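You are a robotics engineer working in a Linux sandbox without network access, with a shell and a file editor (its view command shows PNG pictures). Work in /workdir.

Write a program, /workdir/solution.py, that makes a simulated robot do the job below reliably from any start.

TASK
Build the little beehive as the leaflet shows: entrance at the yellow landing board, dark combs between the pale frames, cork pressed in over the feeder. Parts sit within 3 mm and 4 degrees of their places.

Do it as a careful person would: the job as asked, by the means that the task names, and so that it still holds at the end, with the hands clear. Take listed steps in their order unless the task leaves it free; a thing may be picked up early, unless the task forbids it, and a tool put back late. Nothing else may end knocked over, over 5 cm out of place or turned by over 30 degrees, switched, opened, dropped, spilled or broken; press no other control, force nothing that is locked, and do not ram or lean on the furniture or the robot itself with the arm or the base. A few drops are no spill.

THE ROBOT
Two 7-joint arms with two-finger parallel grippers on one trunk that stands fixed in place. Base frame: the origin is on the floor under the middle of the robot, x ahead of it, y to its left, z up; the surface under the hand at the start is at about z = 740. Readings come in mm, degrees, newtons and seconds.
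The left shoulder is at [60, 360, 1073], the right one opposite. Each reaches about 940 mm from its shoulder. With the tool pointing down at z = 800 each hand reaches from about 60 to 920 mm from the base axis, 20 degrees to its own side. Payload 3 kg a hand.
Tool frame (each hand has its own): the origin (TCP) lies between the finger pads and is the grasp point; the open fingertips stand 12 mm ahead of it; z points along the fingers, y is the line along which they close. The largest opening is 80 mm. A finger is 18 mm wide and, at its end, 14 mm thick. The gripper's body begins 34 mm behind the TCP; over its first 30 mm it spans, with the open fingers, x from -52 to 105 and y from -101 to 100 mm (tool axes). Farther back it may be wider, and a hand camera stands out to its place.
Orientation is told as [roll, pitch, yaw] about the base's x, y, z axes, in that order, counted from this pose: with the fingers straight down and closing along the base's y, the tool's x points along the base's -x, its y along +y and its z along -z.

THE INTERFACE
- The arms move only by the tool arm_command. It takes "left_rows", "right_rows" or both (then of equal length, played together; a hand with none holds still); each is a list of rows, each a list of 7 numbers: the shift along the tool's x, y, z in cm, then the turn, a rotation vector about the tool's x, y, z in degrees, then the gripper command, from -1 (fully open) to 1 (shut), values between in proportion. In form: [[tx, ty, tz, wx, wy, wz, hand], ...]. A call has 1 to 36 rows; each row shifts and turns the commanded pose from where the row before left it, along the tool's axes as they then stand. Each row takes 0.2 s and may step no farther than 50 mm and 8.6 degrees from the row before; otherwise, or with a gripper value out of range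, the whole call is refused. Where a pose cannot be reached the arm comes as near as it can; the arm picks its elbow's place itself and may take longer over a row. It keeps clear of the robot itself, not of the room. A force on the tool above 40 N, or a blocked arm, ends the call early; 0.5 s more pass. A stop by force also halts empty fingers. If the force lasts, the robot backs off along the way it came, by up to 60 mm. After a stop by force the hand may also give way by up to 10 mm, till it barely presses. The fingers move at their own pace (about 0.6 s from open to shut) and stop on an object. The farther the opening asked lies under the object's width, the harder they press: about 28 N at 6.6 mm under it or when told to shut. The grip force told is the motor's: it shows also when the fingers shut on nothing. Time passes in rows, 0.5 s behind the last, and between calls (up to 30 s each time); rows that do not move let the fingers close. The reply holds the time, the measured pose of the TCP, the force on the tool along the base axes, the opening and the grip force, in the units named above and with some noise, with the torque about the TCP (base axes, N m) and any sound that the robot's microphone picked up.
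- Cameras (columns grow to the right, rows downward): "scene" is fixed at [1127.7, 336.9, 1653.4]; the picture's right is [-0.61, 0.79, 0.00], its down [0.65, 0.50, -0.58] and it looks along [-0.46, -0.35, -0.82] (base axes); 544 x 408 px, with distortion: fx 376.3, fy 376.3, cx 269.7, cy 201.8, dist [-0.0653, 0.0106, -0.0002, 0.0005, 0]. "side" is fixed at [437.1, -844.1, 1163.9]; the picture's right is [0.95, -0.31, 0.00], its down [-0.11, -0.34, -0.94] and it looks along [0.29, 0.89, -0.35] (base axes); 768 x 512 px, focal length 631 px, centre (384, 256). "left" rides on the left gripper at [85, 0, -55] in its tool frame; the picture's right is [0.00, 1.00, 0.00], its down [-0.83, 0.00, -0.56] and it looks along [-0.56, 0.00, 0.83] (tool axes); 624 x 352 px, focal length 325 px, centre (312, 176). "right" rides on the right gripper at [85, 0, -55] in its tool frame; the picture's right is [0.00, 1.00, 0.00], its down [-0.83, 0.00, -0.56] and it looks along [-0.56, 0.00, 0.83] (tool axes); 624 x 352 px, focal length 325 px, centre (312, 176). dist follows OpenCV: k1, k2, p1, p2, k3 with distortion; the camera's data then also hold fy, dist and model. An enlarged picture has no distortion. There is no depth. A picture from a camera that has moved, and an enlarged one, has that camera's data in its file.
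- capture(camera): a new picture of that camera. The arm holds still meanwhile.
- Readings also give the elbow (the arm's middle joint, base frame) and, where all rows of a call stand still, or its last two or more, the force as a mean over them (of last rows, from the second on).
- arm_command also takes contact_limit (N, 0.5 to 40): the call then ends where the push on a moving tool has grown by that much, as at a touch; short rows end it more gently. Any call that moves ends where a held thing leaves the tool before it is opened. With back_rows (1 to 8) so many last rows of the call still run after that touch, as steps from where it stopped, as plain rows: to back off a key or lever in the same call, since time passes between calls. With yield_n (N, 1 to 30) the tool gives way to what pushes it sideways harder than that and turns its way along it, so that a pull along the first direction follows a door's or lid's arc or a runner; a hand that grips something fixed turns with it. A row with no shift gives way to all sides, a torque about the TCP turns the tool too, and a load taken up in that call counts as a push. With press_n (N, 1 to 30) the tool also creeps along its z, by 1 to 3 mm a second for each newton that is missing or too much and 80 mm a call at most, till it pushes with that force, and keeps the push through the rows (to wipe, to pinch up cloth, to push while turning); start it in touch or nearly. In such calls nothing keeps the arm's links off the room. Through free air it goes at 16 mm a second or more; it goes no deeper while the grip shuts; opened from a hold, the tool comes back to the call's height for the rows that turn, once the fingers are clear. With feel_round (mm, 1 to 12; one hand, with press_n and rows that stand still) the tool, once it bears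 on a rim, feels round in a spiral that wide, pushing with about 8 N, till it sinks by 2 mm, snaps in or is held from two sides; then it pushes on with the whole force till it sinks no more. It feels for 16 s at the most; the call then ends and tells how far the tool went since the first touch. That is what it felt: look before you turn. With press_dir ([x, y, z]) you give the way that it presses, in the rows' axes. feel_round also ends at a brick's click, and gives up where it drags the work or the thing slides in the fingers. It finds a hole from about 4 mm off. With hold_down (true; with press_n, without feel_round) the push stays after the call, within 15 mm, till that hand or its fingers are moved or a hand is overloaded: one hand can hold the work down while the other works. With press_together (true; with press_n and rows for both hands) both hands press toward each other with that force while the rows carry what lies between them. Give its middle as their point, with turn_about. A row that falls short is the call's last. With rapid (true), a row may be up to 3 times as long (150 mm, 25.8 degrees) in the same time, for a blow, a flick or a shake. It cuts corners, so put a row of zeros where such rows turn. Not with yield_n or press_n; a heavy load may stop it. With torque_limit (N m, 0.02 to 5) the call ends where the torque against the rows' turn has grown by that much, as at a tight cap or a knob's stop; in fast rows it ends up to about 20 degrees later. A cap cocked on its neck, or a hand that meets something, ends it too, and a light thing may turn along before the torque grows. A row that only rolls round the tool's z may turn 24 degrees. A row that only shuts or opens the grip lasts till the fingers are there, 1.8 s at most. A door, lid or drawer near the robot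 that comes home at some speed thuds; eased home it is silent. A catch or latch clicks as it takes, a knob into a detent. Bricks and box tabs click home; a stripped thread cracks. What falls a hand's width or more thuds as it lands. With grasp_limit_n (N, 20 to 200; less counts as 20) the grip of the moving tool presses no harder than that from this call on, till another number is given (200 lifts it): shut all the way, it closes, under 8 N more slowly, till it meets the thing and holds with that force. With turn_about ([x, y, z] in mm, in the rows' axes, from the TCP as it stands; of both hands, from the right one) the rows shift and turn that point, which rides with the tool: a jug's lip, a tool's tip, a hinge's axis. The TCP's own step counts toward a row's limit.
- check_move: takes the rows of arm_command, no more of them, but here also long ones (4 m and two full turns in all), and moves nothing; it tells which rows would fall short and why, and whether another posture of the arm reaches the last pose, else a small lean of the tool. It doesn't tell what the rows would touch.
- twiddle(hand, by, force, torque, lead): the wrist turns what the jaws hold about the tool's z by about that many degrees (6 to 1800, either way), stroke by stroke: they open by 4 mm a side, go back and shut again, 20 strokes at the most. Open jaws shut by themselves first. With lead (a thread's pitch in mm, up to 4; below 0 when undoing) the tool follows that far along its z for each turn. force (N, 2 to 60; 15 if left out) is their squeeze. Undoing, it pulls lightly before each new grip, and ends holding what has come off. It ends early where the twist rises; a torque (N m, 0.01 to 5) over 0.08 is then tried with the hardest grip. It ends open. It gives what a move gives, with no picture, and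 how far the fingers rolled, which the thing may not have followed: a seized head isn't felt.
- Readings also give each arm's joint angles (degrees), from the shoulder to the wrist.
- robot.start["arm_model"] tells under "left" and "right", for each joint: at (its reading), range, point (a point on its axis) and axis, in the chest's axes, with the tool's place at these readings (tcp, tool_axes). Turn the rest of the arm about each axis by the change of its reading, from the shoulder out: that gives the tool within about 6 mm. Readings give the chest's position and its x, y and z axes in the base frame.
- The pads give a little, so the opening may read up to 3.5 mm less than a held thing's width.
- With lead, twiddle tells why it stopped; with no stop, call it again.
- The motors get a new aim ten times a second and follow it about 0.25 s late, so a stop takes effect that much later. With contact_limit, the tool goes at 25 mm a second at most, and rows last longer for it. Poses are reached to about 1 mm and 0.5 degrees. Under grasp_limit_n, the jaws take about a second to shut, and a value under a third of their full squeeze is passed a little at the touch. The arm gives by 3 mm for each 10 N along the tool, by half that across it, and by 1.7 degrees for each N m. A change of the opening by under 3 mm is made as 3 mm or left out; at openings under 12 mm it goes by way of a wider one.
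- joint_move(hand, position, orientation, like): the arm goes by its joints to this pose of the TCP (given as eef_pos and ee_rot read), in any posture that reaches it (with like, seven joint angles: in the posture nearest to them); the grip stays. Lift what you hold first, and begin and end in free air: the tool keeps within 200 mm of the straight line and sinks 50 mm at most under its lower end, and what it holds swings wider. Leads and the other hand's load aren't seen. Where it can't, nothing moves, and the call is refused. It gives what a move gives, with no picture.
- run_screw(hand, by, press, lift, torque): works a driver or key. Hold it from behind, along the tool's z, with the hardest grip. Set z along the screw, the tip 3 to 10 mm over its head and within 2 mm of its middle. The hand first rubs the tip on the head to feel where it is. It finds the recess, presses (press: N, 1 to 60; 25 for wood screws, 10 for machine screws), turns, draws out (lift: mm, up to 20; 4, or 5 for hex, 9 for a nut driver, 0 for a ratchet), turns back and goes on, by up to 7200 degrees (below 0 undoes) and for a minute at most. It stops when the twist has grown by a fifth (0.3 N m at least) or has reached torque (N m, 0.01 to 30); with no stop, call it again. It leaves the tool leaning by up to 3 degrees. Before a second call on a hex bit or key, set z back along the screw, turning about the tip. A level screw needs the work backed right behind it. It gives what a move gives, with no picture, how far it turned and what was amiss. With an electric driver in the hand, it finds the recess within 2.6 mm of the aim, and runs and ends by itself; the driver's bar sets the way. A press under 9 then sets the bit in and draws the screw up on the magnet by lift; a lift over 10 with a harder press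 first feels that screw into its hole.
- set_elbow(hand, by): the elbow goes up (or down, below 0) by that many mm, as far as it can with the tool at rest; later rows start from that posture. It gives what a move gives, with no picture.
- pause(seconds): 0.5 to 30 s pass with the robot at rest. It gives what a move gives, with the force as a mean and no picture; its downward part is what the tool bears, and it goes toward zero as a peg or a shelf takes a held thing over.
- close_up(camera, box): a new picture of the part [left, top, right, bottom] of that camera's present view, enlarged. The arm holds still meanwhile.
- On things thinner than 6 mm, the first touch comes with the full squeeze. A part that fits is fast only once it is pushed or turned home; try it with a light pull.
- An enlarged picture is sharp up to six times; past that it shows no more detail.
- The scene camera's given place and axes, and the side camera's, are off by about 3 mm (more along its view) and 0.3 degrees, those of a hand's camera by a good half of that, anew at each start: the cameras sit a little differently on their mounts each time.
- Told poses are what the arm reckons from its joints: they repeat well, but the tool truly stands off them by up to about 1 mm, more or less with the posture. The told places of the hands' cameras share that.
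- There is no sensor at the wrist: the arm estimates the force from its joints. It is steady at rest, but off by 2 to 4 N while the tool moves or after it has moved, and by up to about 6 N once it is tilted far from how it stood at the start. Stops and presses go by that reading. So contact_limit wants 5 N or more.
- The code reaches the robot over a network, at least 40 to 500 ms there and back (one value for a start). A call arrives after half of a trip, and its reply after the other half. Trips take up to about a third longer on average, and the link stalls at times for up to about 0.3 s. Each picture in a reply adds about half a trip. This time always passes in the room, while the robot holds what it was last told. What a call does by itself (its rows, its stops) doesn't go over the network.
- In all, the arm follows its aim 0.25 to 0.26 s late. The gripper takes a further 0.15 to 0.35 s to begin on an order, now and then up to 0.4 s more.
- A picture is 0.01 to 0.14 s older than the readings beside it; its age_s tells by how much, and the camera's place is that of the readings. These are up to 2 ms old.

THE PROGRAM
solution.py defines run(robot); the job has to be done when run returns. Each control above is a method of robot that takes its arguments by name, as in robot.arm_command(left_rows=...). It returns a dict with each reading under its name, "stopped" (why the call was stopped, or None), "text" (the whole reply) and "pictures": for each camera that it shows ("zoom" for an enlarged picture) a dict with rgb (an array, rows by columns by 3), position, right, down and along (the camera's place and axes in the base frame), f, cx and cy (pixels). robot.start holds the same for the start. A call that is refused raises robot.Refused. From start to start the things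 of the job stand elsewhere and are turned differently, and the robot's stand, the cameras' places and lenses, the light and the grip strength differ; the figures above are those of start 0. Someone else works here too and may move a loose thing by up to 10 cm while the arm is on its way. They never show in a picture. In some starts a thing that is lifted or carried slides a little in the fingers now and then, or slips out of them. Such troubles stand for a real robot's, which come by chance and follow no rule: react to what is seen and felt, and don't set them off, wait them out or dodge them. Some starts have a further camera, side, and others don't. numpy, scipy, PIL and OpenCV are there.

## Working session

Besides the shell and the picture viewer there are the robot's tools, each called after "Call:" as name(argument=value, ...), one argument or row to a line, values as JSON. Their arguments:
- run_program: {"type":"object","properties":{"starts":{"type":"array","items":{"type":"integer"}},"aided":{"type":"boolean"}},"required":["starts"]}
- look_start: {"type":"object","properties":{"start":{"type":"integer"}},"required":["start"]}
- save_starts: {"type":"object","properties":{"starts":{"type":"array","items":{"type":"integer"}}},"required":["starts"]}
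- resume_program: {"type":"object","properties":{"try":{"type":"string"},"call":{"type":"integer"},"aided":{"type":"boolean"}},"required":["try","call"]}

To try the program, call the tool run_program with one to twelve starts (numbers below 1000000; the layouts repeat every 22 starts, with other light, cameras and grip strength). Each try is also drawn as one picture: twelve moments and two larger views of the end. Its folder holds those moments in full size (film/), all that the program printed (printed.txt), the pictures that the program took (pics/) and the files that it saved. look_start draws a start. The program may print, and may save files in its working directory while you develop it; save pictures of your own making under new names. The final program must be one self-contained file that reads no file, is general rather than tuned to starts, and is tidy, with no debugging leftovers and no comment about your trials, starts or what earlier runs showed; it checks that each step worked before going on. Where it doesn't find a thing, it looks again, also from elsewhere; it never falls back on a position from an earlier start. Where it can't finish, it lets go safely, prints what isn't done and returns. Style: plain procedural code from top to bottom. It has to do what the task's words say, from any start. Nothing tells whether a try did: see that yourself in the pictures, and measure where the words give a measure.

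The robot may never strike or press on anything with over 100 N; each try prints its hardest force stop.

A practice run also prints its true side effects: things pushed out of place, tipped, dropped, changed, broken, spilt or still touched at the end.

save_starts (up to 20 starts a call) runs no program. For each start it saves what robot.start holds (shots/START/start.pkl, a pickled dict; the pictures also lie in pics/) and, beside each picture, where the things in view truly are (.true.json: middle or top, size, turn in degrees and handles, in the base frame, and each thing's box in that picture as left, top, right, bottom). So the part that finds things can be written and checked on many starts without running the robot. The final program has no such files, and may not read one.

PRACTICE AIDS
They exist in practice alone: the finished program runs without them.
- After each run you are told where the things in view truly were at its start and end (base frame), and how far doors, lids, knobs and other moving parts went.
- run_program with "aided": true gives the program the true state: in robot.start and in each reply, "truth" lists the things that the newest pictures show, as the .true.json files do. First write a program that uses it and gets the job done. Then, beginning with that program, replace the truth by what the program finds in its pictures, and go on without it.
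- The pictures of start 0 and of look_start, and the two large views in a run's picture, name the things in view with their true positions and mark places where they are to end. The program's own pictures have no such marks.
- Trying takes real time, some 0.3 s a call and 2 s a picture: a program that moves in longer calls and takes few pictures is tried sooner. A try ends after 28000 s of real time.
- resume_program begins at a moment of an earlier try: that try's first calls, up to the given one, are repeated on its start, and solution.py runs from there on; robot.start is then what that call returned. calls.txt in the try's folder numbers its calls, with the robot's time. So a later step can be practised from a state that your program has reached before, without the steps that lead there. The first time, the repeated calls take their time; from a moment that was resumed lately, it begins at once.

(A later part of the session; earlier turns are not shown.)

```bash
cd /workdir && cat src/3_vision.py
```

```text
# ---------------------------------------------------------------- seeing

places = {}   # part -> its pose, as last seen
built = {}    # part in the hive -> its pose in the floor's axes
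astray = set()    # parts that have fallen or jammed, and may lie anyhow
hands = {}    # side -> what is known of that hand

ON_TABLE = np.array([20, 20, 0.15, 0.03, 0.03, 10])    # how far a fit may move a part, in the part's axes
IN_STAND = np.array([20, 20, 0.3, 0.5, 0.1, 10])
LOOSE = np.array([20, 20, 20, 10, 10, 10])
HIVE = np.array([10, 10, 0.5, 0.08, 0.08, 5])
MOUNT_DOUBT = np.array([2, 2, 4, 0.25, 0.25, 0.25])    # how far off a camera may be, in its own axes
EYE_DOUBT = np.array([0.5, 0.5, 0.8, 0.08, 0.08, 0.08])    # the same, once it has been calibrated


def view_of(picture, side):
    """A hand camera's picture, made ready for matching."""
    told = np.eye(4)
    axes = np.c_[picture["right"], picture["down"], picture["along"]]
    told[:3, :3], told[:3, 3] = Rotation.from_matrix(axes).as_matrix(), picture["position"]
    image = np.log(cv2.GaussianBlur(picture["rgb"].astype(np.float32), (0, 0), 0.7) + 20)
    dx, dy = (cv2.Sobel(image, -1, *order, scale=1 / 8) for order in ((1, 0), (0, 1)))
    slopes = np.array([norm(dx * np.cos(a) + dy * np.sin(a), axis=2) for a in np.arange(8) * np.pi / 8])
    lines = np.clip((slopes - np.roll(slopes, 4, 0) - 0.008) / 0.04, 0, 1).astype(np.float32)
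    blockers = [(hand["tool"], hand_solids(hand["opening"]) + CAMERA_SOLIDS * (other != side))
                for other, hand in hands.items()]
    view = {"side": side, "told": told, "offset": hands[side]["mount"], "blockers": blockers,
            "f": picture["f"], "centre": np.array([picture["cx"], picture["cy"]]) - 0.5,
            "image": image, "lines": np.array([cv2.GaussianBlur(line, (0, 0), 1.3) for line in lines])}
    return {**view, "tints": tint(image), "gain": camera_gain(view)}


def tint(logs):
    """From the logarithms of red, green and blue: two hues and the brightness."""
    return logs[..., [0, 2, 1]] - logs[..., 1:2] * np.float32([1, 1, 0])


def camera_gain(view):
    """By how much the camera raises red, green and blue, judged by the bare table when it was last well in sight."""
    points = grid(np.arange(TABLE_X[0] + 45, 1000, 15), np.arange(TABLE_Y[0] + 45, TABLE_Y[1] - 45, 15), [TABLE])
    points = points[in_sight(view, None, np.eye(4), points)]
    rows, columns, _ = nearest_pixels(view, pixels(view, apply(inv(camera(view)), points)))
    gains = (np.exp(view["image"][rows, columns]) - 20) / WOOD
    gains = gains[gains.max(1) < 1.22 * gains.min(1)]
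    if len(gains) > 150:
        hands[view["side"]]["gain"] = np.median(gains, axis=0)
    return hands[view["side"]]["gain"]


def camera(view):
    return view["told"] @ twist(view["offset"])


def pixels(view, points):
    """Where points given in the camera's axes show."""
    return view["centre"] + view["f"] * points[..., :2] / np.maximum(points[..., 2:], 1)


def nearest_pixels(view, at):
    """Rows and columns at these picture positions, and whether they lie in the picture."""
    rows, columns = view["image"].shape[:2]
    inside = (at[..., 0] > 3) & (at[..., 0] < columns - 4) & (at[..., 1] > 3) & (at[..., 1] < rows - 4)
    at = np.where(inside[..., None], at + 0.5, 0).astype(int)
    return at[..., 1], at[..., 0], inside


def in_sight(view, name, T, points):
    """Which of a part's points the camera sees, with the part at T."""
    eye = camera(view)
    seen = nearest_pixels(view, pixels(view, apply(inv(eye) @ T, points)))[2]
    parts = [(place, shape_of(other)["solids"]) for other, place in {**places, name: T}.items() if other]
    for place, solids in parts + view["blockers"]:
        back = inv(place)
        seen[seen] = ~hidden(apply(back @ T, points[seen]), (back @ eye)[:3, 3], solids)
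    return seen


def likeness(view, seen, colours, shading=0.22):
    """How well tints of a picture agree with the colours, as this camera shows them."""
    wanted = tint(np.log(np.minimum(255, colours * view["gain"]) + 20))
    spread = np.hypot((0.05, 0.05, shading), tint(np.log(colours + 20)) * (0.1, 0.13, 0))
    return 1 / (1 + ((((seen - wanted) / spread) ** 2).sum(-1) / 4) ** 2)


def colour_match(view, points, colours):
    rows, columns, inside = nearest_pixels(view, pixels(view, points))
    return np.where(inside, likeness(view, view["tints"][rows, columns], colours), 0.3)


def edge_match(view, poses, points, ways):
    """For each pose, how well edges run through the points in the given ways."""
    poses = inv(camera(view)) @ poses
    at = pixels(view, apply(poses, points))
    along = pixels(view, apply(poses, points + ways)) - at
    across = np.round(np.arctan2(along[..., 0], -along[..., 1]) * 8 / np.pi).astype(int) % 8
    rows, columns, inside = nearest_pixels(view, at)
    return np.where(inside, view["lines"][across, rows, columns], 0.2).mean(-1)


def best_match(name, views, T, poses):
    """Of the poses near T, the one whose edges agree best with the pictures."""
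    model, scores = shape_of(name), np.zeros(len(poses))
    for view in views:
        seen = np.flatnonzero(in_sight(view, name, T, model["points"]))
        some = seen[::max(1, len(seen) // 100)]
        if len(some):
            scores += len(seen) * edge_match(view, poses, model["points"][some], model["ways"][some])
    return poses[scores.argmax()]


def find_edges(view, name, T, reach):
    """For a part's edge points in sight: the nearest edge in the picture, within about reach pixels (more if near)."""
    model = shape_of(name)
    seen = in_sight(view, name, T, model["points"])
    points, to_camera = model["points"][seen], inv(camera(view)) @ T
    if len(points) == 0:
        return points, np.zeros((0, 2)), np.zeros((0, 2)), np.zeros(0)
    at = pixels(view, apply(to_camera, points))
    along = pixels(view, apply(to_camera, points + model["ways"][seen])) - at
    along /= norm(along, axis=1, keepdims=True) + 1e-9
    across = along[:, ::-1] * (1, -1)
    reach = reach * np.clip(view["f"] / apply(to_camera, points)[:, 2:] / 2, 1, 2.5)
    steps = np.arange(-int(reach.max()) - 3, int(reach.max()) + 4)
    profile = 0
    for k in range(-2, 3):
        line = ((at + k * along)[:, None] + steps[:, None] * across[:, None]).astype(np.float32)
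        profile += cv2.remap(view["image"], line, None, cv2.INTER_LINEAR, borderMode=cv2.BORDER_REPLICATE) / 5
    slope = norm(profile[:, 2:] - profile[:, :-2], axis=2)
    before, here, after = slope[:, :-2], slope[:, 1:-1], slope[:, 2:]
    merit = ((here >= before) & (here > after)) * np.minimum(here, 0.3) * np.exp(-(steps[2:-2] / reach) ** 2)
    best = np.arange(len(points)), merit.argmax(1)
    offset = steps[2:-2][best[1]] + (0.5 * (before - after) / np.minimum(before - 2 * here + after, -1e-6))[best]
    found = merit[best] > 0
    weight = np.clip((here[best] - 0.03) / 0.1, 0, 1) * found
    return points, at + (offset * found)[:, None] * across, across, weight


def edge_misses(view, T, edges):
    """By how many pixels a part at T misses the edges found for it, and the pixels to a millimetre there.

    Also gives how these misses change with a twist of the part and with one of the camera.
    """
    points, at, across, _ = edges
    to_camera = inv(camera(view)) @ T
    seen = apply(to_camera, points)
    scale = view["f"] / seen[:, 2]
    pull = scale[:, None] * np.c_[across, -(across * seen[:, :2]).sum(1) / seen[:, 2]]
    own = pull @ to_camera[:3, :3]
    return (((pixels(view, seen) - at) * across).sum(1), scale,
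            np.c_[own, np.radians(np.cross(points, own))], -np.c_[pull, np.radians(np.cross(seen, pull))])


def edge_share(name, T, views):
    """The share of a part's edge points in sight that lie on edges of the pictures."""
    hits = []
    for view in views:
        edges = find_edges(view, name, T, 2)
        miss, scale, _, _ = edge_misses(view, T, edges)
        hits += list((edges[3] > 0.1) & (abs(miss) < np.hypot(0.85, 0.45 * scale)))
    return float(np.mean(hits)) if len(hits) >= 12 else 0.0


def fit_together(views, parts, reaches, eye_doubts=None):
    """Lays the edges of parts on those of the pictures, and gives the parts' poses.

    A part is given by its name, its likeliest pose, the doubt about that and the pose to begin from.
    The cameras named in eye_doubts are fitted along with the parts.
    """
    sides = list(eye_doubts or {})
    offsets = {view["side"]: view["offset"] for view in views}
    state = np.array([untwist(inv(likely) @ start) for _, likely, _, start in parts]
                     + [offsets[side] - hands[side]["mount"] for side in sides])
    stiffness = 1 / np.ravel([doubt for _, _, doubt, _ in parts] + [eye_doubts[side] for side in sides]) ** 2
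    for reach in reaches:
        blocks = []
        for view in views:
            for k, (name, likely, _, _) in enumerate(parts):
                T = likely @ twist(state[k])
                edges = find_edges(view, name, T, reach)
                miss, scale, by_part, by_eye = edge_misses(view, T, edges)
                slopes = np.zeros((len(miss), *state.shape))
                slopes[:, k] = by_part
                if view["side"] in sides:
                    slopes[:, len(parts) + sides.index(view["side"])] = by_eye
                blocks.append((miss, edges[3] / (1.5 + scale ** 2 / 2), np.hypot(reach / 3, 0.25 * scale) * np.clip(scale / 2, 1, reach / 1.5),
                               slopes.reshape(len(miss), state.size)))
        miss, weight, spread, slopes = (np.concatenate(column) for column in zip(*blocks))
        step = np.zeros(state.size)
        for _ in range(6):
            trust = weight / (1 + ((miss + slopes @ step) / spread) ** 2) ** 2
            step = np.linalg.solve(slopes.T @ (trust[:, None] * slopes) + np.diag(stiffness),
                                   -slopes.T @ (trust * miss) - stiffness * state.ravel())
        state += step.reshape(state.shape)
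        for view in views:
            if view["side"] in sides:
                view["offset"] = hands[view["side"]]["mount"] + state[len(parts) + sides.index(view["side"])]
    return [likely @ twist(moved) for (_, likely, _, _), moved in zip(parts, state)]


def fit(name, likely, views, doubt, reaches=(7, 5, 3.5, 2.5, 2, 1.5, 1.5), start=None):
    """The pose of one part, and the share of its edges that are matched."""
    T, = fit_together(views, [(name, likely, doubt, likely if start is None else start)], reaches)
    return T, edge_share(name, T, views)


def track(name, likely, views, doubt, others, start=None):
    """Fits a part that may have gone to one of the other poses."""
    here = fit(name, likely, views, doubt, (4, 3, 2.5, 2, 1.5), start)
    there = fit(name, likely, views, doubt, (4, 3, 2.5, 2, 1.5), best_match(name, views, here[0], others))
    return there if there[1] > here[1] + 0.04 else here


def colour_share(name, T, views):
    """How well the part's spots in sight have their colours."""
    model, matches = shape_of(name), [0.5]
    for view in views:
        seen = in_sight(view, name, T, model["spots"])
        matches += list(colour_match(view, apply(inv(camera(view)) @ T, model["spots"][seen]), model["colours"][seen]))
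    return np.mean(matches[1:] or matches)


def either_way(name, T, views, doubt):
    """Fits a part near T, also turned right round. Gives the better pose and the match's merit."""
    options = []
    for guess in (T, T @ pose(yaw=180)):
        U, share = fit(name, guess, views, doubt, (4, 3, 2.5, 2, 1.5))
        options.append((U, share * colour_share(name, U, views) ** 0.6))
    return options[int(options[1][1] > options[0][1] + 0.03)]


def taken(name, T):
    """Whether another part is known to be where this one would be."""
    middle = apply(T, shape_of(name)["bounds"].mean(0))
    return any((planes[:, :3] @ apply(inv(place), middle) - planes[:, 3]).max() < 4
               for other, place in places.items() if other != name for planes in shape_of(other)["solids"])


def guesses_for(name, view, near):
    """The likeliest poses of a waiting part, anywhere in a picture and turned anyhow."""
    model, rest = shape_of(name), shift(z=TABLE + WAITING[kind(name)])
    overhead = apply(inv(rest), (0, 0, 5000))
    on_top = ~np.any([hidden(model["spots"], eye, model["solids"])
                      for eye in apply(inv(rest), grid(both(600), both(600), [5000]))], axis=0)
    marks, colours = apply(rest, model["spots"][on_top]), model["colours"][on_top]
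    outline = np.flatnonzero(~hidden(model["points"], overhead, model["solids"]))
    outline = outline[apply(rest, model["points"][outline])[:, 2] > marks[:, 2].min() - 3]
    outline = outline[::max(1, len(outline) // 120)]
    to_camera = inv(camera(view))

    anchors = grid(np.arange(TABLE_X[0], 1000, 2.5), np.arange(*TABLE_Y, 2.5), [marks[0, 2]])
    if near is not None:
        anchors = anchors[norm(anchors[:, :2] - near[:2, 3], axis=1) < 280]
    anchors = anchors[colour_match(view, apply(to_camera, anchors), colours[0]) > 0.4]
    anchors = anchors[::max(1, round(len(anchors) / 5000))]
    if len(anchors) == 0:
        return []
    span = norm(marks[:, :2] - marks[0, :2], axis=1).max()
    poses, scores = [], []
    for yaw in np.arange(0, 360, 360 / round(span * 1.3)):
        turn = pose(yaw=yaw)
        origins = anchors - apply(turn, marks[0])
        score = colour_match(view, apply(to_camera, origins[:, None] + apply(turn, marks)), colours).mean(1)
        best = np.argsort(-score)[:600]
        poses.append(twist(np.c_[origins[best], np.zeros((len(best), 3))]) @ turn @ rest)
        scores.append(score[best])
    poses, scores = np.concatenate(poses), np.concatenate(scores)
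    best = np.argsort(-scores)[:12000]
    poses = poses[best]
    scores = scores[best] * edge_match(view, poses, model["points"][outline], model["ways"][outline])

    guesses = []
    while len(guesses) < 3 and scores.max() > 0.1:
        guess = poses[scores.argmax()]
        like = norm(poses[:, :3, 3] - guess[:3, 3], axis=1) < 8
        if span > 30:
            like &= abs((poses[:, :3, 0] * guess[:3, 0]).sum(1)) > 0.95
        scores[like] = 0
        if not taken(name, guess):
            guesses.append(guess)
    return guesses


def search(name, views, doubt, near=None):
    """Looks all over some pictures for a waiting part. Gives its pose and the match's merit."""
    options = [either_way(name, fit(name, guess, views, doubt, (7, 5, 3.5))[0], views, doubt)
               for view in views for guess in guesses_for(name, view, near)]
    return max((option for option in options if not taken(name, option[0])), key=lambda option: option[1], default=(None, 0))


def blocks(ignore):
    """The corners of each convex piece of the known parts."""
    return [apply(place, corners) for name, place in places.items() if name not in ignore
            for corners in shape_of(name)["corners"]]


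def map_cells(points):
    return np.clip((points[..., :2] - (300, -800)) / 2 + 0.5, 0, (549, 799)).astype(np.int32)


def relief(ignore, margin):
    """A map of how high the table and the known parts stand, each widened by the margin."""
    chart = np.zeros((800, 550), np.float32)
    for block in sorted([grid(TABLE_X, TABLE_Y, [TABLE])] + blocks(ignore), key=lambda block: block[:, 2].max()):
        cv2.fillConvexPoly(chart, cv2.convexHull(map_cells(block)), float(block[:, 2].max()))
    return cv2.dilate(chart, cv2.getStructuringElement(cv2.MORPH_ELLIPSE, (margin + 1, margin + 1)))


def height_over(chart, points):
    cells = map_cells(points)
    return points[..., 2] - chart[cells[..., 1], cells[..., 0]]


def backdrop(view, name):
    """Draws the table and the other known parts. Gives each pixel's depth, and the colour that is to be expected there."""
    rows, columns = view["image"].shape[:2]
    rays = np.c_[(grid(np.arange(0.5, rows, 2), np.arange(0.5, columns, 2))[:, ::-1] - view["centre"]) / view["f"],
                 np.ones(rows * columns // 4)]
    depths, colours = np.full(len(rays), 3000.0), np.zeros((len(rays), 3))
    for other, place in {**places, "table": np.eye(4)}.items():
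        model, eye = shape_of(other), inv(place) @ camera(view)
        ways = rays @ eye[:3, :3].T
        near = np.flatnonzero(first_hits(eye[:3, 3], ways, [box(*model["bounds"].T)["planes"]])[0] < depths * (other != name))
        lengths, which, _ = first_hits(eye[:3, 3], ways[near], model["solids"])
        nearer = lengths < depths[near]
        depths[near[nearer]], colours[near[nearer]] = lengths[nearer], model["paints"][which[nearer]]
    for place, solids in view["blockers"]:
        eye = inv(place) @ camera(view)
        depths = np.minimum(depths, first_hits(eye[:3, 3], rays @ eye[:3, :3].T, solids)[0])
    return (values.reshape(rows // 2, columns // 2, -1).repeat(2, 0).repeat(2, 1) for values in (depths, colours))


def evidence_in(view, name):
    """How much each pixel speaks for each of a part's solids rather than for the known scene, and the scene's depth."""
    def shows(colour):
        return np.max([likeness(view, view["tints"], colour * light, 0.13) for light in LIGHTS], axis=0)

    depths, expected = backdrop(view, name)
    explained = np.where(expected.any(2), 0.25, 0.6)
    for colour in np.unique(expected[::2, ::2].reshape(-1, 3), axis=0):
        region = cv2.dilate((expected == colour).all(2).astype(np.uint8), np.ones((5, 5), np.uint8))
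        explained = np.maximum(explained, region * shows(colour))
    colours, which = np.unique(shape_of(name)["paints"], axis=0, return_inverse=True)
    return np.array([shows(colour) - explained for colour in colours], np.float32)[which.ravel()], depths[..., 0]


def skin_match(skin, views, evidence, poses):
    """For each pose, how much the pictures speak for the part's being there, and how much of it they show."""
    points, normals, which = skin
    matched, shown = 0, 1e-6
    for view, (chart, depths) in zip(views, evidence):
        to_camera = inv(camera(view)) @ poses
        seen = apply(to_camera, points)
        rows, columns, inside = nearest_pixels(view, pixels(view, seen))
        eyes = -np.einsum("nij,ni->nj", to_camera[:, :3, :3], to_camera[:, :3, 3])
        areas = np.maximum(0, eyes @ normals.T - (points * normals).sum(1)) / norm(eyes, axis=1, keepdims=True)
        areas *= inside & (seen[..., 2] < depths[rows, columns] + 4)
        matched += (areas * chart[which, rows, columns]).mean(1)
        shown += areas.mean(1)
    return matched / len(views), shown / len(views)


def climb(rate, poses, centre, sizes, dice):
    """Improves each pose by random steps of the given sizes. Gives the poses, the best first."""
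    for size in sizes:
        steps = dice.normal(size=(len(poses), 14, 6)) * size * dice.choice([0.3, 1], (len(poses), 14, 6))
        steps[:, 0] = 0
        tried = poses[:, None] @ shift(*centre) @ twist(steps) @ shift(*-centre)
        rates = rate(tried.reshape(-1, 4, 4)).reshape(len(poses), -1)
        poses = tried[np.arange(len(poses)), rates.argmax(1)]
    return poses[np.argsort(-rates.max(1))]


def distinct(poses, centre, count, distance, angle):
    """The first few of the poses that differ from each other."""
    kept = []
    for T in poses:
        if len(kept) < count and not any(norm(apply(T, centre) - apply(K, centre)) < distance and apart(T, K)[1] <= angle
                                         for K in kept):
            kept.append(T)
    return kept


def overlap(name, T):
    """The share of a part's edge points that lie well within the table, or within parts that have no room for it."""
    points = apply(T, shape_of(name)["points"])
    return np.mean((gap(points, [name, *STANDS, *["cover"] * (name == "cork")]) < -2) | (points[:, 2] < TABLE - 2.5))


def stood(name, T, up):
    """The pose next to T in which the part stands on the table with its axis up pointing upward."""
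    model = shape_of(name)
    centre = apply(T, model["bounds"].mean(0))
    tip = Rotation.align_vectors([(0, 0, 1)], [T[:3, :3] @ up])[0].as_rotvec(degrees=True)
    T = shift(*centre) @ turns(tip) @ shift(*-centre) @ T
    return shift(z=TABLE - apply(T, np.concatenate(model["corners"]))[:, 2].min()) @ T


def search_loose(name, views, target, guesses):
    """Looks in several pictures of a place for a part that may lie anyhow. Gives its pose and the match's merit."""
    dice, model = np.random.default_rng(0), shape_of(name)
    centre, size = model["bounds"].mean(0), np.ptp(model["bounds"], axis=0)
    skin, evidence = skin_of(model, dice), [evidence_in(view, name) for view in views]
    ground = relief([name, *STANDS], 0)

    def rate(poses, count):
        sunk = np.mean(height_over(ground, apply(poses, skin[0][:40])) < -12, axis=1)
        remote = np.maximum(0, norm(apply(poses, centre[None])[:, 0, :2] - target, axis=1) / 180 - 1)
        return skin_match([trait[:count] for trait in skin], views, evidence, poses)[0] - 0.05 * (sunk + remote)

    def judge(guess, reaches):
        T, share = fit(name, guess, views, LOOSE, reaches)
        matched, shown = np.ravel(skin_match(skin, views, evidence, T[None]))
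        trace("option", T, share, matched, shown, overlap(name, T), share ** 2 * max(0, matched) * (1 - overlap(name, T)) ** 4)
        return share ** 2 * max(0, matched) * (1 - overlap(name, T)) ** 4, T, share

    options = [judge(guess, (8, 6, 4, 3, 2, 1.5)) for guess in guesses]
    score, T, share = max(options, key=lambda option: option[0])
    if share > 0.8 and score > 0.012 and overlap(name, T) == 0 and min(apart(T, guess)[0] for guess in guesses) < 5:
        return T, share

    seeds = grid(np.arange(TABLE_X[0] - 20, 1100, 7), np.arange(*TABLE_Y, 7), np.arange(TABLE + 6, TABLE + 200, 8))
    seeds, chance = seeds[height_over(ground, seeds) > 0], 0
    for view, (chart, depths) in zip(views, evidence):
        seen = apply(inv(camera(view)), seeds)
        rows, columns, inside = nearest_pixels(view, pixels(view, seen))
        chance += cv2.blur(chart.max(0), (7, 7))[rows, columns] * inside * (seen[:, 2] < depths[rows, columns])
    chance = np.exp(5 * chance - norm(seeds[:, :2] - target, axis=1) / 60)
    seeds = seeds[dice.choice(len(seeds), 600, p=chance / chance.sum())]
    poses = shifts(seeds) @ turns(Rotation.random(len(seeds), dice).as_rotvec(degrees=True)) @ shift(*-centre)
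    stride = np.r_[np.full(3, size.max() / 100), 1, 1, 1]
    poses = climb(lambda poses: rate(poses, 50), poses, centre, np.outer([40, 40, 30, 30, 20, 20, 15, 15], stride), dice)
    poses = climb(lambda poses: rate(poses, 120), poses[:150], centre, np.outer([20, 15, 15, 10, 10, 7, 7, 5], stride), dice)

    quarter_turns = turns(Rotation.create_group("O").as_rotvec(degrees=True))
    alike = [shift(*centre) @ turn @ shift(*-centre) for turn in quarter_turns if abs(abs(turn[:3, :3]) @ size - size).max() < 35]
    poses = np.array([T @ turn for T in distinct(poses, centre, 6, 0.3 * size.max(), 30) for turn in alike] * 2 + guesses)
    poses = climb(lambda poses: rate(poses, 240), poses, centre, np.outer([8, 8, 5, 5, 4, 3, 3, 2, 2, 1], stride), dice)

    options += [judge(guess, (8, 6, 4, 3, 2, 1.5)) for guess in distinct(poses, centre, 14, 8, 12)]
    for _ in range(2):
        best = distinct([T for _, T, _ in sorted(options, key=lambda option: -option[0])], centre, 3, 5, 8)
        again = [best[0] @ turn for turn in alike]
        again += [stood(name, T, max([*np.eye(3), *-np.eye(3)], key=lambda axis: axis @ T[2, :3])) for T in again]
        again += [T @ shift(*centre) @ twist(dice.normal(size=6) * 2.5) @ shift(*-centre) for T in best * 3]
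        again = np.array(again)
        options += [judge(guess, (5, 3.5, 2.5, 2, 1.5)) for guess in distinct(again[np.argsort(-rate(again, 240))], centre, 18, 1, 2)]
    _, T, share = max(options, key=lambda option: option[0])
    return T, share
```

```bash
cd /workdir && cat src/4_motion.py src/5_find.py
```

```text
# ---------------------------------------------------------------- moving

class Setback(Exception):
    """A step did not work out, and may be begun anew."""


class GiveUp(Exception):
    """The job cannot be finished."""


DOWN = np.diag([-1.0, 1.0, -1.0, 1.0])      # the tool with its fingers straight down
CAMERA = pose((85, 0, -55), pitch=-34) @ pose(yaw=90)       # a hand's camera, in the tool's axes
PICTURE, FOCAL = np.array([624, 352]), 325
SIGN = {"left": 1, "right": -1}
OTHER = {"left": "right", "right": "left"}
CLEAR_Z = TABLE + 240                       # at this height the tool, and what it carries, passes over everything
LONGEST = 716.0                             # the arm from shoulder to wrist, stretched as far as is sound
EASY = np.array([0, 0, 0, 100, 0, 73, -45])         # the middle of each joint's useful range
SPAN = np.array([164, 99, 164, 68, 164, 106, 164])  # and how far that goes to either side


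def shoulder(side):
    return np.array([60.0, 360.0 * SIGN[side], 1073.0])


def stretch(side, T):
    """How far the wrist is from the shoulder with the tool at T."""
    fingers = T[..., :3, 2]
    way = T[..., :3, 3] - 207 * fingers - shoulder(side)
    along = (way * fingers).sum(-1)
    return np.hypot(along, norm(way - along[..., None] * fingers, axis=-1) - 88)


def drawn_in(side, T, limit=LONGEST - 4):
    """T, drawn toward the shoulder as far as is needed to reach it."""
    way = (shoulder(side) - T[:3, 3]) * (1, 1, 0)
    for back in range(0, 400, 2):
        nearer = shift(*way / norm(way) * back) @ T
        if stretch(side, nearer) <= limit:
            break
    return nearer


def direction(way):
    return np.degrees(np.arctan2(way[..., 1], way[..., 0]))


def bearing(side, T):
    return direction(T[..., :3, 3] - shoulder(side))


def wrist_turn(side, T):
    """How far the last joint stands from the middle of its range, about, with the tool at T."""
    return wrap(heading(T @ DOWN) - bearing(side, T) + 45 * SIGN[side])


def lean(T):
    return angle_of(-T[..., 2, 2])


def sideways(T):
    return lean(T) > 56


def arm_of(start, side):
    """The arm's joint axes and tool in the base frame, at the given readings."""
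    model, chest, tool = start["arm_model"][side], np.eye(4), np.eye(4)
    chest[:3, :3], chest[:3, 3] = np.transpose(start["chest axes"]), start["chest position"]
    tool[:3, :3], tool[:3, 3] = Rotation.from_matrix(np.transpose(model["tool_axes"])).as_matrix(), model["tcp"]
    axes = model["axis"] @ chest[:3, :3].T
    return {"readings": np.array(model["at"]), "points": apply(chest, model["point"]),
            "axes": axes / norm(axes, axis=1, keepdims=True), "tool": chest @ tool}


def arm_at(side, joints):
    """For rows of joint angles: the tool's pose, a point of each joint and its axis."""
    arm, T, points, axes = hands[side]["arm"], np.tile(np.eye(4), (len(joints), 1, 1)), [], []
    for point, axis, angles in zip(arm["points"], arm["axes"], (joints - arm["readings"]).T):
        points.append(T[:, :3, :3] @ point + T[:, :3, 3])
        axes.append(T[:, :3, :3] @ axis)
        T = T @ shift(*point) @ turns(angles[:, None] * axis) @ shift(*-point)
    return T @ arm["tool"], np.stack(points, 1), np.stack(axes, 1)


def solve(side, poses, joints):
    """Joint angles for tool poses, found from the given ones, and how awkward they are: endlessly if out of range."""
    for ease in 3 * 0.8 ** np.arange(30):
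        T, points, axes = arm_at(side, joints)
        spin = Rotation.from_matrix(poses[:, :3, :3] @ np.swapaxes(T[:, :3, :3], 1, 2)).as_rotvec(degrees=True)
        miss = np.c_[(poses - T)[:, :3, 3], 5 * spin]
        slopes = np.concatenate([np.radians(np.cross(axes, T[:, None, :3, 3] - points)), 5 * axes], 2)
        pull = ease * (np.array([1, 2, 4, 1, 1, 1, 0.5]) / 100 + 0.3 * ((joints - EASY) / SPAN) ** 12)
        step = np.linalg.solve(slopes @ np.swapaxes(slopes, 1, 2) + (pull + 0.1 * ease)[:, None] * np.eye(7),
                               slopes @ miss[..., None] - (pull * (joints - EASY))[..., None])[..., 0]
        joints = wrap(joints + step / np.maximum(1, abs(step).max(1, keepdims=True) / 30), EASY)
    strain = abs(joints - EASY) / SPAN
    sound = (norm(miss, axis=1) < 1.5) & (strain.max(1) < 0.96) & (height_over(relief([], 50), points[:, 4]) > 70)
    return joints, np.where(sound, 120 * (strain ** 8).sum(1) + strain[:, [2, 4]] @ (30, 15), np.inf)


def postures(side, poses):
    """The easiest joint angles for each tool pose, and how awkward they are."""
    seeds = np.array([(0, 10, 0, 110, twisted, 70, -45) for twisted in (0, -120, 120)], float)
    joints, costs = solve(side, poses.repeat(3, 0), np.tile(seeds, (len(poses), 1)))
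    best = 3 * np.arange(len(poses)) + costs.reshape(-1, 3).argmin(1)
    return joints[best], costs[best]


def effort(side, poses):
    """How awkward tool poses are for the arm: more so near those that have failed."""
    cost = postures(side, poses)[1] + 0.4 * lean(poses) if len(poses) else np.zeros(0)
    for failed in hands[side]["failed"]:
        angle = angle_of(((poses[:, :3, :3] * failed[:3, :3]).sum((1, 2)) - 1) / 2)
        cost += 150 * np.exp(-(norm(poses[:, :3, 3] - failed[:3, 3], axis=1) / 50) ** 2 - (angle / 35) ** 2)
    return cost


def note(reply):
    """Takes over the readings of a reply."""
    for side, hand in hands.items():
        if side + "_eef_pos" in reply:
            hand["tool"] = pose(reply[side + "_eef_pos"], *reply[side + "_ee_rot"]) @ DOWN
            hand["opening"] = reply[side + "_gripper_width"]
            hand["force"] = np.array(reply[side + "_contact_force"])
            hand["joints"] = np.array(reply[side + "_joint angles"])
            hand["heard"] = reply.get("heard", "")
            if hand["holds"]:
                places[hand["holds"]] = hand["tool"] @ hand["held"]
    return reply


def check_holds():
    for hand in hands.values():
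        if hand["holds"] and hand["opening"] < 4:
            name, hand["holds"] = hand["holds"], None
            astray.add(name)
            raise Setback(f"the {name} slipped out of the fingers")


def rows_along(side, path):
    """The argument that takes a hand through the poses, one a row."""
    steps = [untwist(inv(A) @ B) for A, B in zip([hands[side]["aim"], *path], path)]
    return {side + "_rows": [[*map(float, step[:3] / 10), *map(float, step[3:]), hands[side]["grip"]] for step in steps]}


def follow(robot, side, path, **options):
    """Runs the tool through the poses. Tells whether it went through without a stop."""
    hand = hands[side]
    for first in range(0, len(path), 36):
        piece = path[first:first + 36]
        reply = note(robot.arm_command(**rows_along(side, piece), **options))
        hand["aim"] = piece[-1]
        distance, angle = apart(hand["aim"], hand["tool"])
        trace("follow", side, reply, len(piece))
        short = reply["stopped"] or angle > 2.5 or (distance > 6 and norm(hand["force"]) < 8)
        if short:
            hand["aim"] = hand["tool"]
        check_holds()
        if short:
            return False
    return True


def line(A, B, step=40.0, turn=7.5):
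    """Poses from A to B, at most step and turn apart, with a gentle start and end."""
    distance, angle = apart(A, B)
    count = max(distance / step, angle / turn, 1e-6)
    shares = np.ones(int(np.ceil(count)))
    if count > 1.5 and step > 12:
        shares = np.r_[0.3, 0.7, shares[1:], 0.7, 0.3]
    spin = untwist(inv(A) @ B)[3:]
    return [shift(*(B - A)[:3, 3] * s) @ A @ twist(np.r_[0, 0, 0, spin * s]) for s in np.cumsum(shares) / shares.sum()]


def move(robot, side, *stops, step=40.0, rest=1, **options):
    """Moves in straight lines through the stops and rests at the last. Tells whether it got there."""
    path = [hands[side]["aim"]]
    for T in stops:
        path += line(path[-1], T, step)
    return follow(robot, side, path[1:] + path[-1:] * rest, **options)


def raised(T, height):
    return shift(z=max(0.0, height - T[2, 3])) @ T


def swing(side, A, B):
    """Poses from A to B that turn the hand the way round that the wrist allows."""
    turn = wrist_turn(side, B) + bearing(side, B) - wrist_turn(side, A) - bearing(side, A)
    unturned = B.copy()
    unturned[:3, :3] = pose(yaw=-turn)[:3, :3] @ B[:3, :3]
    distance, tilt = apart(A, unturned)
    count = int(np.ceil(max(distance / 42, (abs(turn) + tilt) / 8, 1e-6)))
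    shares = np.r_[0.3, 0.7, np.ones(count - 1), 0.7, 0.3] if count > 1 else np.ones(1)
    spin, path = untwist(inv(A) @ unturned)[3:], []
    for s in np.cumsum(shares) / shares.sum():
        T = pose(yaw=turn * s) @ A @ twist(np.r_[0, 0, 0, spin * s])
        T[:3, 3] = A[:3, 3] + (B - A)[:3, 3] * s
        path.append(T)
    return path


def high_over(side, T):
    """A pose in free air over T, where the arm may change its posture."""
    if sideways(T):
        return drawn_in(side, raised(shift(max(0, 620 - T[0, 3])) @ T, CLEAR_Z + 70), LONGEST - 15)
    return drawn_in(side, raised(T, CLEAR_Z + 110), LONGEST - 15)


def rise(robot, side, height=CLEAR_Z, **options):
    start = hands[side]["aim"]
    if sideways(start):
        return move(robot, side, raised(start, TABLE + 150), high_over(side, start), **options)
    return move(robot, side, drawn_in(side, raised(start, height), LONGEST), **options)


def change_posture(robot, side, goal):
    """Takes a hand high over the goal, with the arm in the posture that suits the goal best."""
    hand, T = hands[side], high_over(side, goal)
    joints = solve(side, T[None], postures(side, goal[None])[0])[0][0]
    rise(robot, side, CLEAR_Z + 110, rest=0)
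    turn = Rotation.from_matrix((T @ DOWN)[:3, :3]).as_euler("xyz", degrees=True)
    try:
        reply = note(robot.joint_move(hand=side, position=T[:3, 3].tolist(), orientation=turn.tolist(), like=joints.tolist()))
        there = not reply["stopped"]
        hand["aim"] = T if there else hand["tool"]
        trace("follow", side, reply, 0)
        check_holds()
    except robot.Refused:
        trace("refused")
        way = arm_at(side, np.linspace(hand["joints"], joints, 3 + int(abs(joints - hand["joints"]).sum() / 8)))[0]
        there = move(robot, side, *(raised(between, CLEAR_Z + 60) for between in way[1:-1]), T)
    trace("joints", hand["joints"], joints)
    if not there:
        raise Setback(f"the {side} arm did not get into its posture")


def straighten(robot, side):
    """Brings an arm that is twisted, or whose tool leans far, into its usual posture."""
    hand = hands[side]
    if lean(hand["aim"]) > 42 or abs(hand["joints"][4]) > 90:
        y = np.clip(hand["aim"][1, 3] * SIGN[side], 200, 500) * SIGN[side]
        change_posture(robot, side, pose((620, y, CLEAR_Z), yaw=-45 * SIGN[side]) @ DOWN)


def travel(robot, side, goal, height=CLEAR_Z):
    """Goes up, over and down to a goal at which the tool leans little."""
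    hand = hands[side]
    straighten(robot, side)
    if abs(hand["joints"][2]) > 45 and not hand["holds"] and apart(hand["aim"], goal)[0] > 150:
        change_posture(robot, side, goal)
    start = hand["aim"]
    if norm((goal - start)[:2, 3]) < 12 and apart(start, goal)[1] < 5:
        path = line(start, goal)
    else:
        up, over = drawn_in(side, raised(start, height), LONGEST), drawn_in(side, raised(goal, height), LONGEST)
        path = line(start, up) + swing(side, up, over) + line(over, goal)
    if not follow(robot, side, path + [goal]):
        raise Setback(f"the {side} arm did not get where it was sent")
    hand["aim"] = hand["aim"] @ twist(0.3 * untwist(inv(hand["aim"]) @ hand["tool"]))


def reach(robot, side, goal, *onward):
    """Goes to a goal at which the tool may lean anyhow, if the arm can also go on from there through the poses given."""
    change_posture(robot, side, goal)
    over = raised(goal, TABLE + 150) if sideways(goal) else drawn_in(side, raised(goal, CLEAR_Z + 30), LONGEST)
    text = robot.check_move(**rows_along(side, [over, goal, *onward]))["text"]
    trace("reach", text)
    if "fall short" in text:
        raise Setback(f"the {side} arm would fall short")
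    if not (move(robot, side, over, rest=0) and move(robot, side, goal, step=20)):
        raise Setback(f"the {side} arm did not get where it was sent")


def stand_back(robot, side):
    rest = pose((470, 520 * SIGN[side], 1130)) @ DOWN
    if apart(rest, hands[side]["aim"])[0] > 30:
        travel(robot, side, rest)


def set_opening(robot, side, width):
    hands[side]["grip"] = float(1 - width / 40)
    return follow(robot, side, [hands[side]["aim"]])


def look(robot, side):
    reply = note(robot.capture(camera=side))
    check_holds()
    return view_of(reply["pictures"][side], side)


def look_closely(robot, side, points):
    """An enlarged picture that holds the points."""
    seen = apply(inv(hands[side]["tool"] @ CAMERA), points)
    at = PICTURE / 2 + FOCAL * seen[:, :2] / np.maximum(seen[:, 2:], 1)
    half = PICTURE / 2 * np.clip(((np.ptp(at, axis=0) + 20) / PICTURE).max(), 0.25, 1)
    centre = np.clip((at.min(0) + at.max(0)) / 2, half, PICTURE - half)
    frame = [int(round(edge)) for edge in (*centre - half, *centre + half)]
    return view_of(note(robot.close_up(camera=side, box=frame))["pictures"]["zoom"], side)


def viewpoint(side, target, distance, yaw, slant=25.0):
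    """The tool pose from which the camera has the target in full view, slant degrees from straight down."""
    T = pose(target, pitch=25 - slant, yaw=yaw) @ DOWN
    return drawn_in(side, T @ shift(-85 + 0.42 * distance, 0, 55 - 0.91 * distance), LONGEST - 15)


def gap(points, ignore=()):
    """For each point, how far it is at least from the table's parts."""
    least = np.full(points.shape[:-1], 1000.0)
    for name, place in places.items():
        if name not in ignore:
            local = apply(inv(place), points.reshape(-1, 3))
            for planes in shape_of(name)["solids"]:
                least = np.minimum(least, (local @ planes[:, :3].T - planes[:, 3]).max(1).reshape(least.shape))
    return least


def hand_points(opening):
    """Points on the fingers, the gripper's body, the camera and the wrist, in the tool's axes."""
    half = opening / 2
    return np.r_[grid([-9, 0, 9], [-half - 14, -half, half, half + 14], [12, 1, -10]), grid(both(11), both(half + 24), [-22]),
                 grid(np.linspace(-36, 36, 6), np.linspace(-104, 104, 15), [-31]),
                 grid(both(36), np.linspace(-104, 104, 9), [-64, -100]),
                 grid(np.linspace(-54, 108, 12), [-26, 0, 26], [-42, -90]),
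                 grid(np.linspace(-70, 70, 5), np.linspace(-70, 70, 5), [-140, -190])]


# ---------------------------------------------------------------- finding the parts

LONG_WALLS = ["long wall 1", "long wall 2"]
WALLS = LONG_WALLS + ["entrance wall", "vent wall"]
FRAMES = ["feeder", "comb 1", "comb 2", "pale frame 1", "pale frame 2"]
PARTS = [*WALLS, *FRAMES, "cover", "cork", "roof"]
SURE = 0.5      # share of matched edges at which a part counts as seen
waited = {}     # part -> where it stood when it was last taken


def doubt_of(name):
    return IN_STAND if WAITING[kind(name)] else ON_TABLE


def middle(name):
    return apply(places[name], shape_of(name)["bounds"].mean(0))


def level(name):
    """Sets a waiting part's noted pose upright, at its waiting height."""
    places[name] = pose((*places[name][:2, 3], TABLE + WAITING[kind(name)]), yaw=heading(places[name]))


def find(name, views, near=None, least=SURE):
    """Searches pictures for a waiting part and notes its place."""
    T, merit = search(name, views, doubt_of(name), near)
    trace("find", name, T, merit)
    if merit > least:
        places[name] = T
    return merit > least


def survey(robot, side, names):
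    """Looks over the hand's side of the table, from one place after another, till it has found the parts."""
    missing = list(names)
    for x, y, yaw in ((690, 190, 0), (720, 50, -20), (700, 350, -80), (700, 100, -100), (700, 480, 0), (820, 250, -40), (640, 200, 60)):
        views = []
        for aside in both(60):
            travel(robot, side, viewpoint(side, (x, (y + aside) * SIGN[side], TABLE + 70), 470, yaw * SIGN[side], 21))
            views.append(look(robot, side))
        missing = [name for name in missing if not find(name, views)]
        if not missing:
            return
    raise GiveUp("not found: " + ", ".join(missing))


def note_stand(stand, names):
    """The stand lies under the row of parts that it holds."""
    centre = np.mean([places[name][:2, 3] for name in names], axis=0)
    places[stand] = pose((*centre, TABLE), yaw=heading(places[names[0]]))


def confirm(name, view):
    """Fits a waiting part near its noted place. Tells whether it is there."""
    level(name)
    nudges = grid(np.arange(-24, 24.1, 1.5), np.arange(-8, 8.1), [0], [0], [0], np.arange(-4, 4.1))
    T, _ = track(name, places[name], [view], doubt_of(name), places[name] @ twist(nudges))
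    T, merit = either_way(name, T, [view], doubt_of(name))
    trace("confirm", name, T, merit, places[name])
    if merit > SURE:
        places[name] = T
    return merit > SURE


def look_for(robot, side, name):
    """Looks from several sides for a waiting part that has left its noted place."""
    for yaw in (0, -90, 50):
        travel(robot, side, viewpoint(side, (*middle(name)[:2], TABLE + 60), 420, yaw * SIGN[side], 15))
        if find(name, [look(robot, side)], places[name], 0.65):
            return
    astray.add(name)
    raise Setback(f"the {name} does not stand near its place")


def see_again(robot, side, name):
    """Checks that a waiting part is where it was; if not, finds it anew. Tells whether it was there."""
    view, was = look(robot, side), places[name]
    if confirm(name, view):
        return apart(was, places[name])[0] < 8
    if not find(name, [view], was):
        look_for(robot, side, name)
    return False


def calibrate(robot, side, name, yaws):
    """Finds how the camera sits on the hand, from views of one part from several sides."""
    for _ in range(3):
        views = []
        for k, yaw in enumerate(yaws):
            travel(robot, side, viewpoint(side, middle(name), (300, 350)[k % 2], yaw * SIGN[side], (22, 36)[k % 2]))
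            views.append(look(robot, side))
        if not confirm(name, views[-1]) and not find(name, views, places[name]):
            survey(robot, side, [name])
            continue
        level(name)
        T, = fit_together(views, [(name, places[name], ON_TABLE, places[name])], (10, 8, 6, 4, 3, 2, 2, 1.5),
                          {side: MOUNT_DOUBT})
        shares = [edge_share(name, T, [view]) for view in views]
        trace("calibrate", side, name, T, views[0]["offset"], shares)
        if min(shares) > SURE:
            places[name] = T
            hands[side].update(mount=views[0]["offset"], calibrated=True)
            return
    raise GiveUp(f"there is no steady view of the {name}")


def move_hive(T):
    places["floor"] = T
    for name, seat in built.items():
        places[name] = T @ seat


def in_hive(name):
    return inv(places["floor"]) @ places[name]


def see_hive(view):
    """Measures where the hive stands. Tells whether it is near its noted place."""
    level("floor")
    nudges = grid(np.arange(-15, 16, 1.0), np.arange(-15, 16, 1.0), [0], [0], [0], np.arange(-6, 7, 1))
    T, share = track("floor", places["floor"], [view], HIVE, places["floor"] @ twist(nudges))
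    trace("hive", view["side"], T, share)
    move_hive(T if share > SURE else places["floor"])
    return share > SURE


def find_hive(view):
    """Searches widely for a hive that has been moved. Tells whether it was found."""
    was = places["floor"]
    turned = [best_match("floor", [view], was, was @ twist(grid(*[np.arange(-120, 121, 3)] * 2, [0], [0], [0], [yaw])))
              for yaw in range(-30, 31, 2)]
    move_hive(best_match("floor", [view], was, np.array(turned)))
    found = see_hive(view)
    if not found:
        move_hive(was)
    return found


def off_seat(name, seat):
    """How far the part's farthest corner is from its place. Height counts most, as only a seated part goes right down."""
    corners = grid(*shape_of(name)["bounds"].T) * ((0, 0, 1) if name == "cork" else 1)
    if name in WALLS + FRAMES:
        corners = corners[corners[:, 2] == corners[:, 2].max()]
    return norm((apply(in_hive(name), corners) - apply(seat, corners)) * (0.6, 0.6, 1), axis=1).max()


def nearer_hand(side, point):
    """The hand that suits a point of the table: the given one, unless the point lies on the other's side."""
    return OTHER[side] if point[1] * SIGN[side] < -60 and hands[OTHER[side]]["calibrated"] else side


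def check_neighbours(name, views, target):
    """Looks whether the waiting parts near a fallen one are where they were. Tells whether one has gone astray."""
    was = len(astray)
    for other in [other for other in PARTS if other != name and other not in [*built, *astray]]:
        if norm(middle(other)[:2] - target) < 150:
            T, share = fit(other, places[other], views, doubt_of(other), (5, 4, 3, 2, 1.5))
            if share < 0.55:
                waited[other] = places[other]
                T, share = search_loose(other, views, middle(other)[:2], [T])
                astray.add(other)
            trace("neighbour", other, T, share, other in astray)
            places[other] = T if share > SURE else shift(z=-TABLE) @ places[other]
    return len(astray) > was


def locate(robot, side, name, seats=()):
    """Finds a part wherever and however it lies, first near its noted place. Gives the hand that suits it.

    What may be the part is looked at again, enlarged and from other sides.
    """
    guesses = [places[name], waited.get(name, places[name]), *(places["floor"] @ seat for seat in seats[:2])]
    bounds = shape_of(name)["bounds"]
    last = np.clip(middle(name)[:2], (600, -600), (900, 600))
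    further = sorted(grid([650, 880], [-500, -170, 170, 500]), key=lambda target: norm(target - last))
    looks, best = [(target, None) for target in [last, *further]], (0.4, None)
    while looks:
        target, corners = looks.pop(0)
        side = nearer_hand(side, target)
        stand_back(robot, OTHER[side])
        hands[side]["grip"], views = -1.0, []
        for yaw, slant in ((-130, 28), (-50, 14), (35, 36)) if corners is None else ((50, 20), (-30, 40), (-110, 36)):
            travel(robot, side, viewpoint(side, (*target, TABLE + 40), 400, yaw * SIGN[side], slant))
            views.append(look(robot, side) if corners is None else look_closely(robot, side, corners))
        if corners is None and norm(target - places["floor"][:2, 3]) < 200:
            see_hive(views[1]) or find_hive(views[1])
        T, merit = search_loose(name, views, target, guesses)
        places[name] = T
        if corners is None and check_neighbours(name, views, target):
            T, merit = search_loose(name, views, target, [T, *guesses])
        trace("locate", name, T, merit, views)
        found, better = apply(T, bounds.mean(0))[:2], merit > best[0] + 0.02
        if merit > best[0]:
            best, guesses = (merit, T), [T, *guesses]
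        if merit > (0.78 if corners is None else 0.62) and norm(found - target) < 120:
            break
        if better:
            looks.insert(0, (found, apply(T, grid(*(bounds + [[-25], [25]]).T))))
    if best[0] < SURE:
        raise GiveUp(f"the {name} is not to be found")
    places[name] = best[1]
    return nearer_hand(side, middle(name))
```

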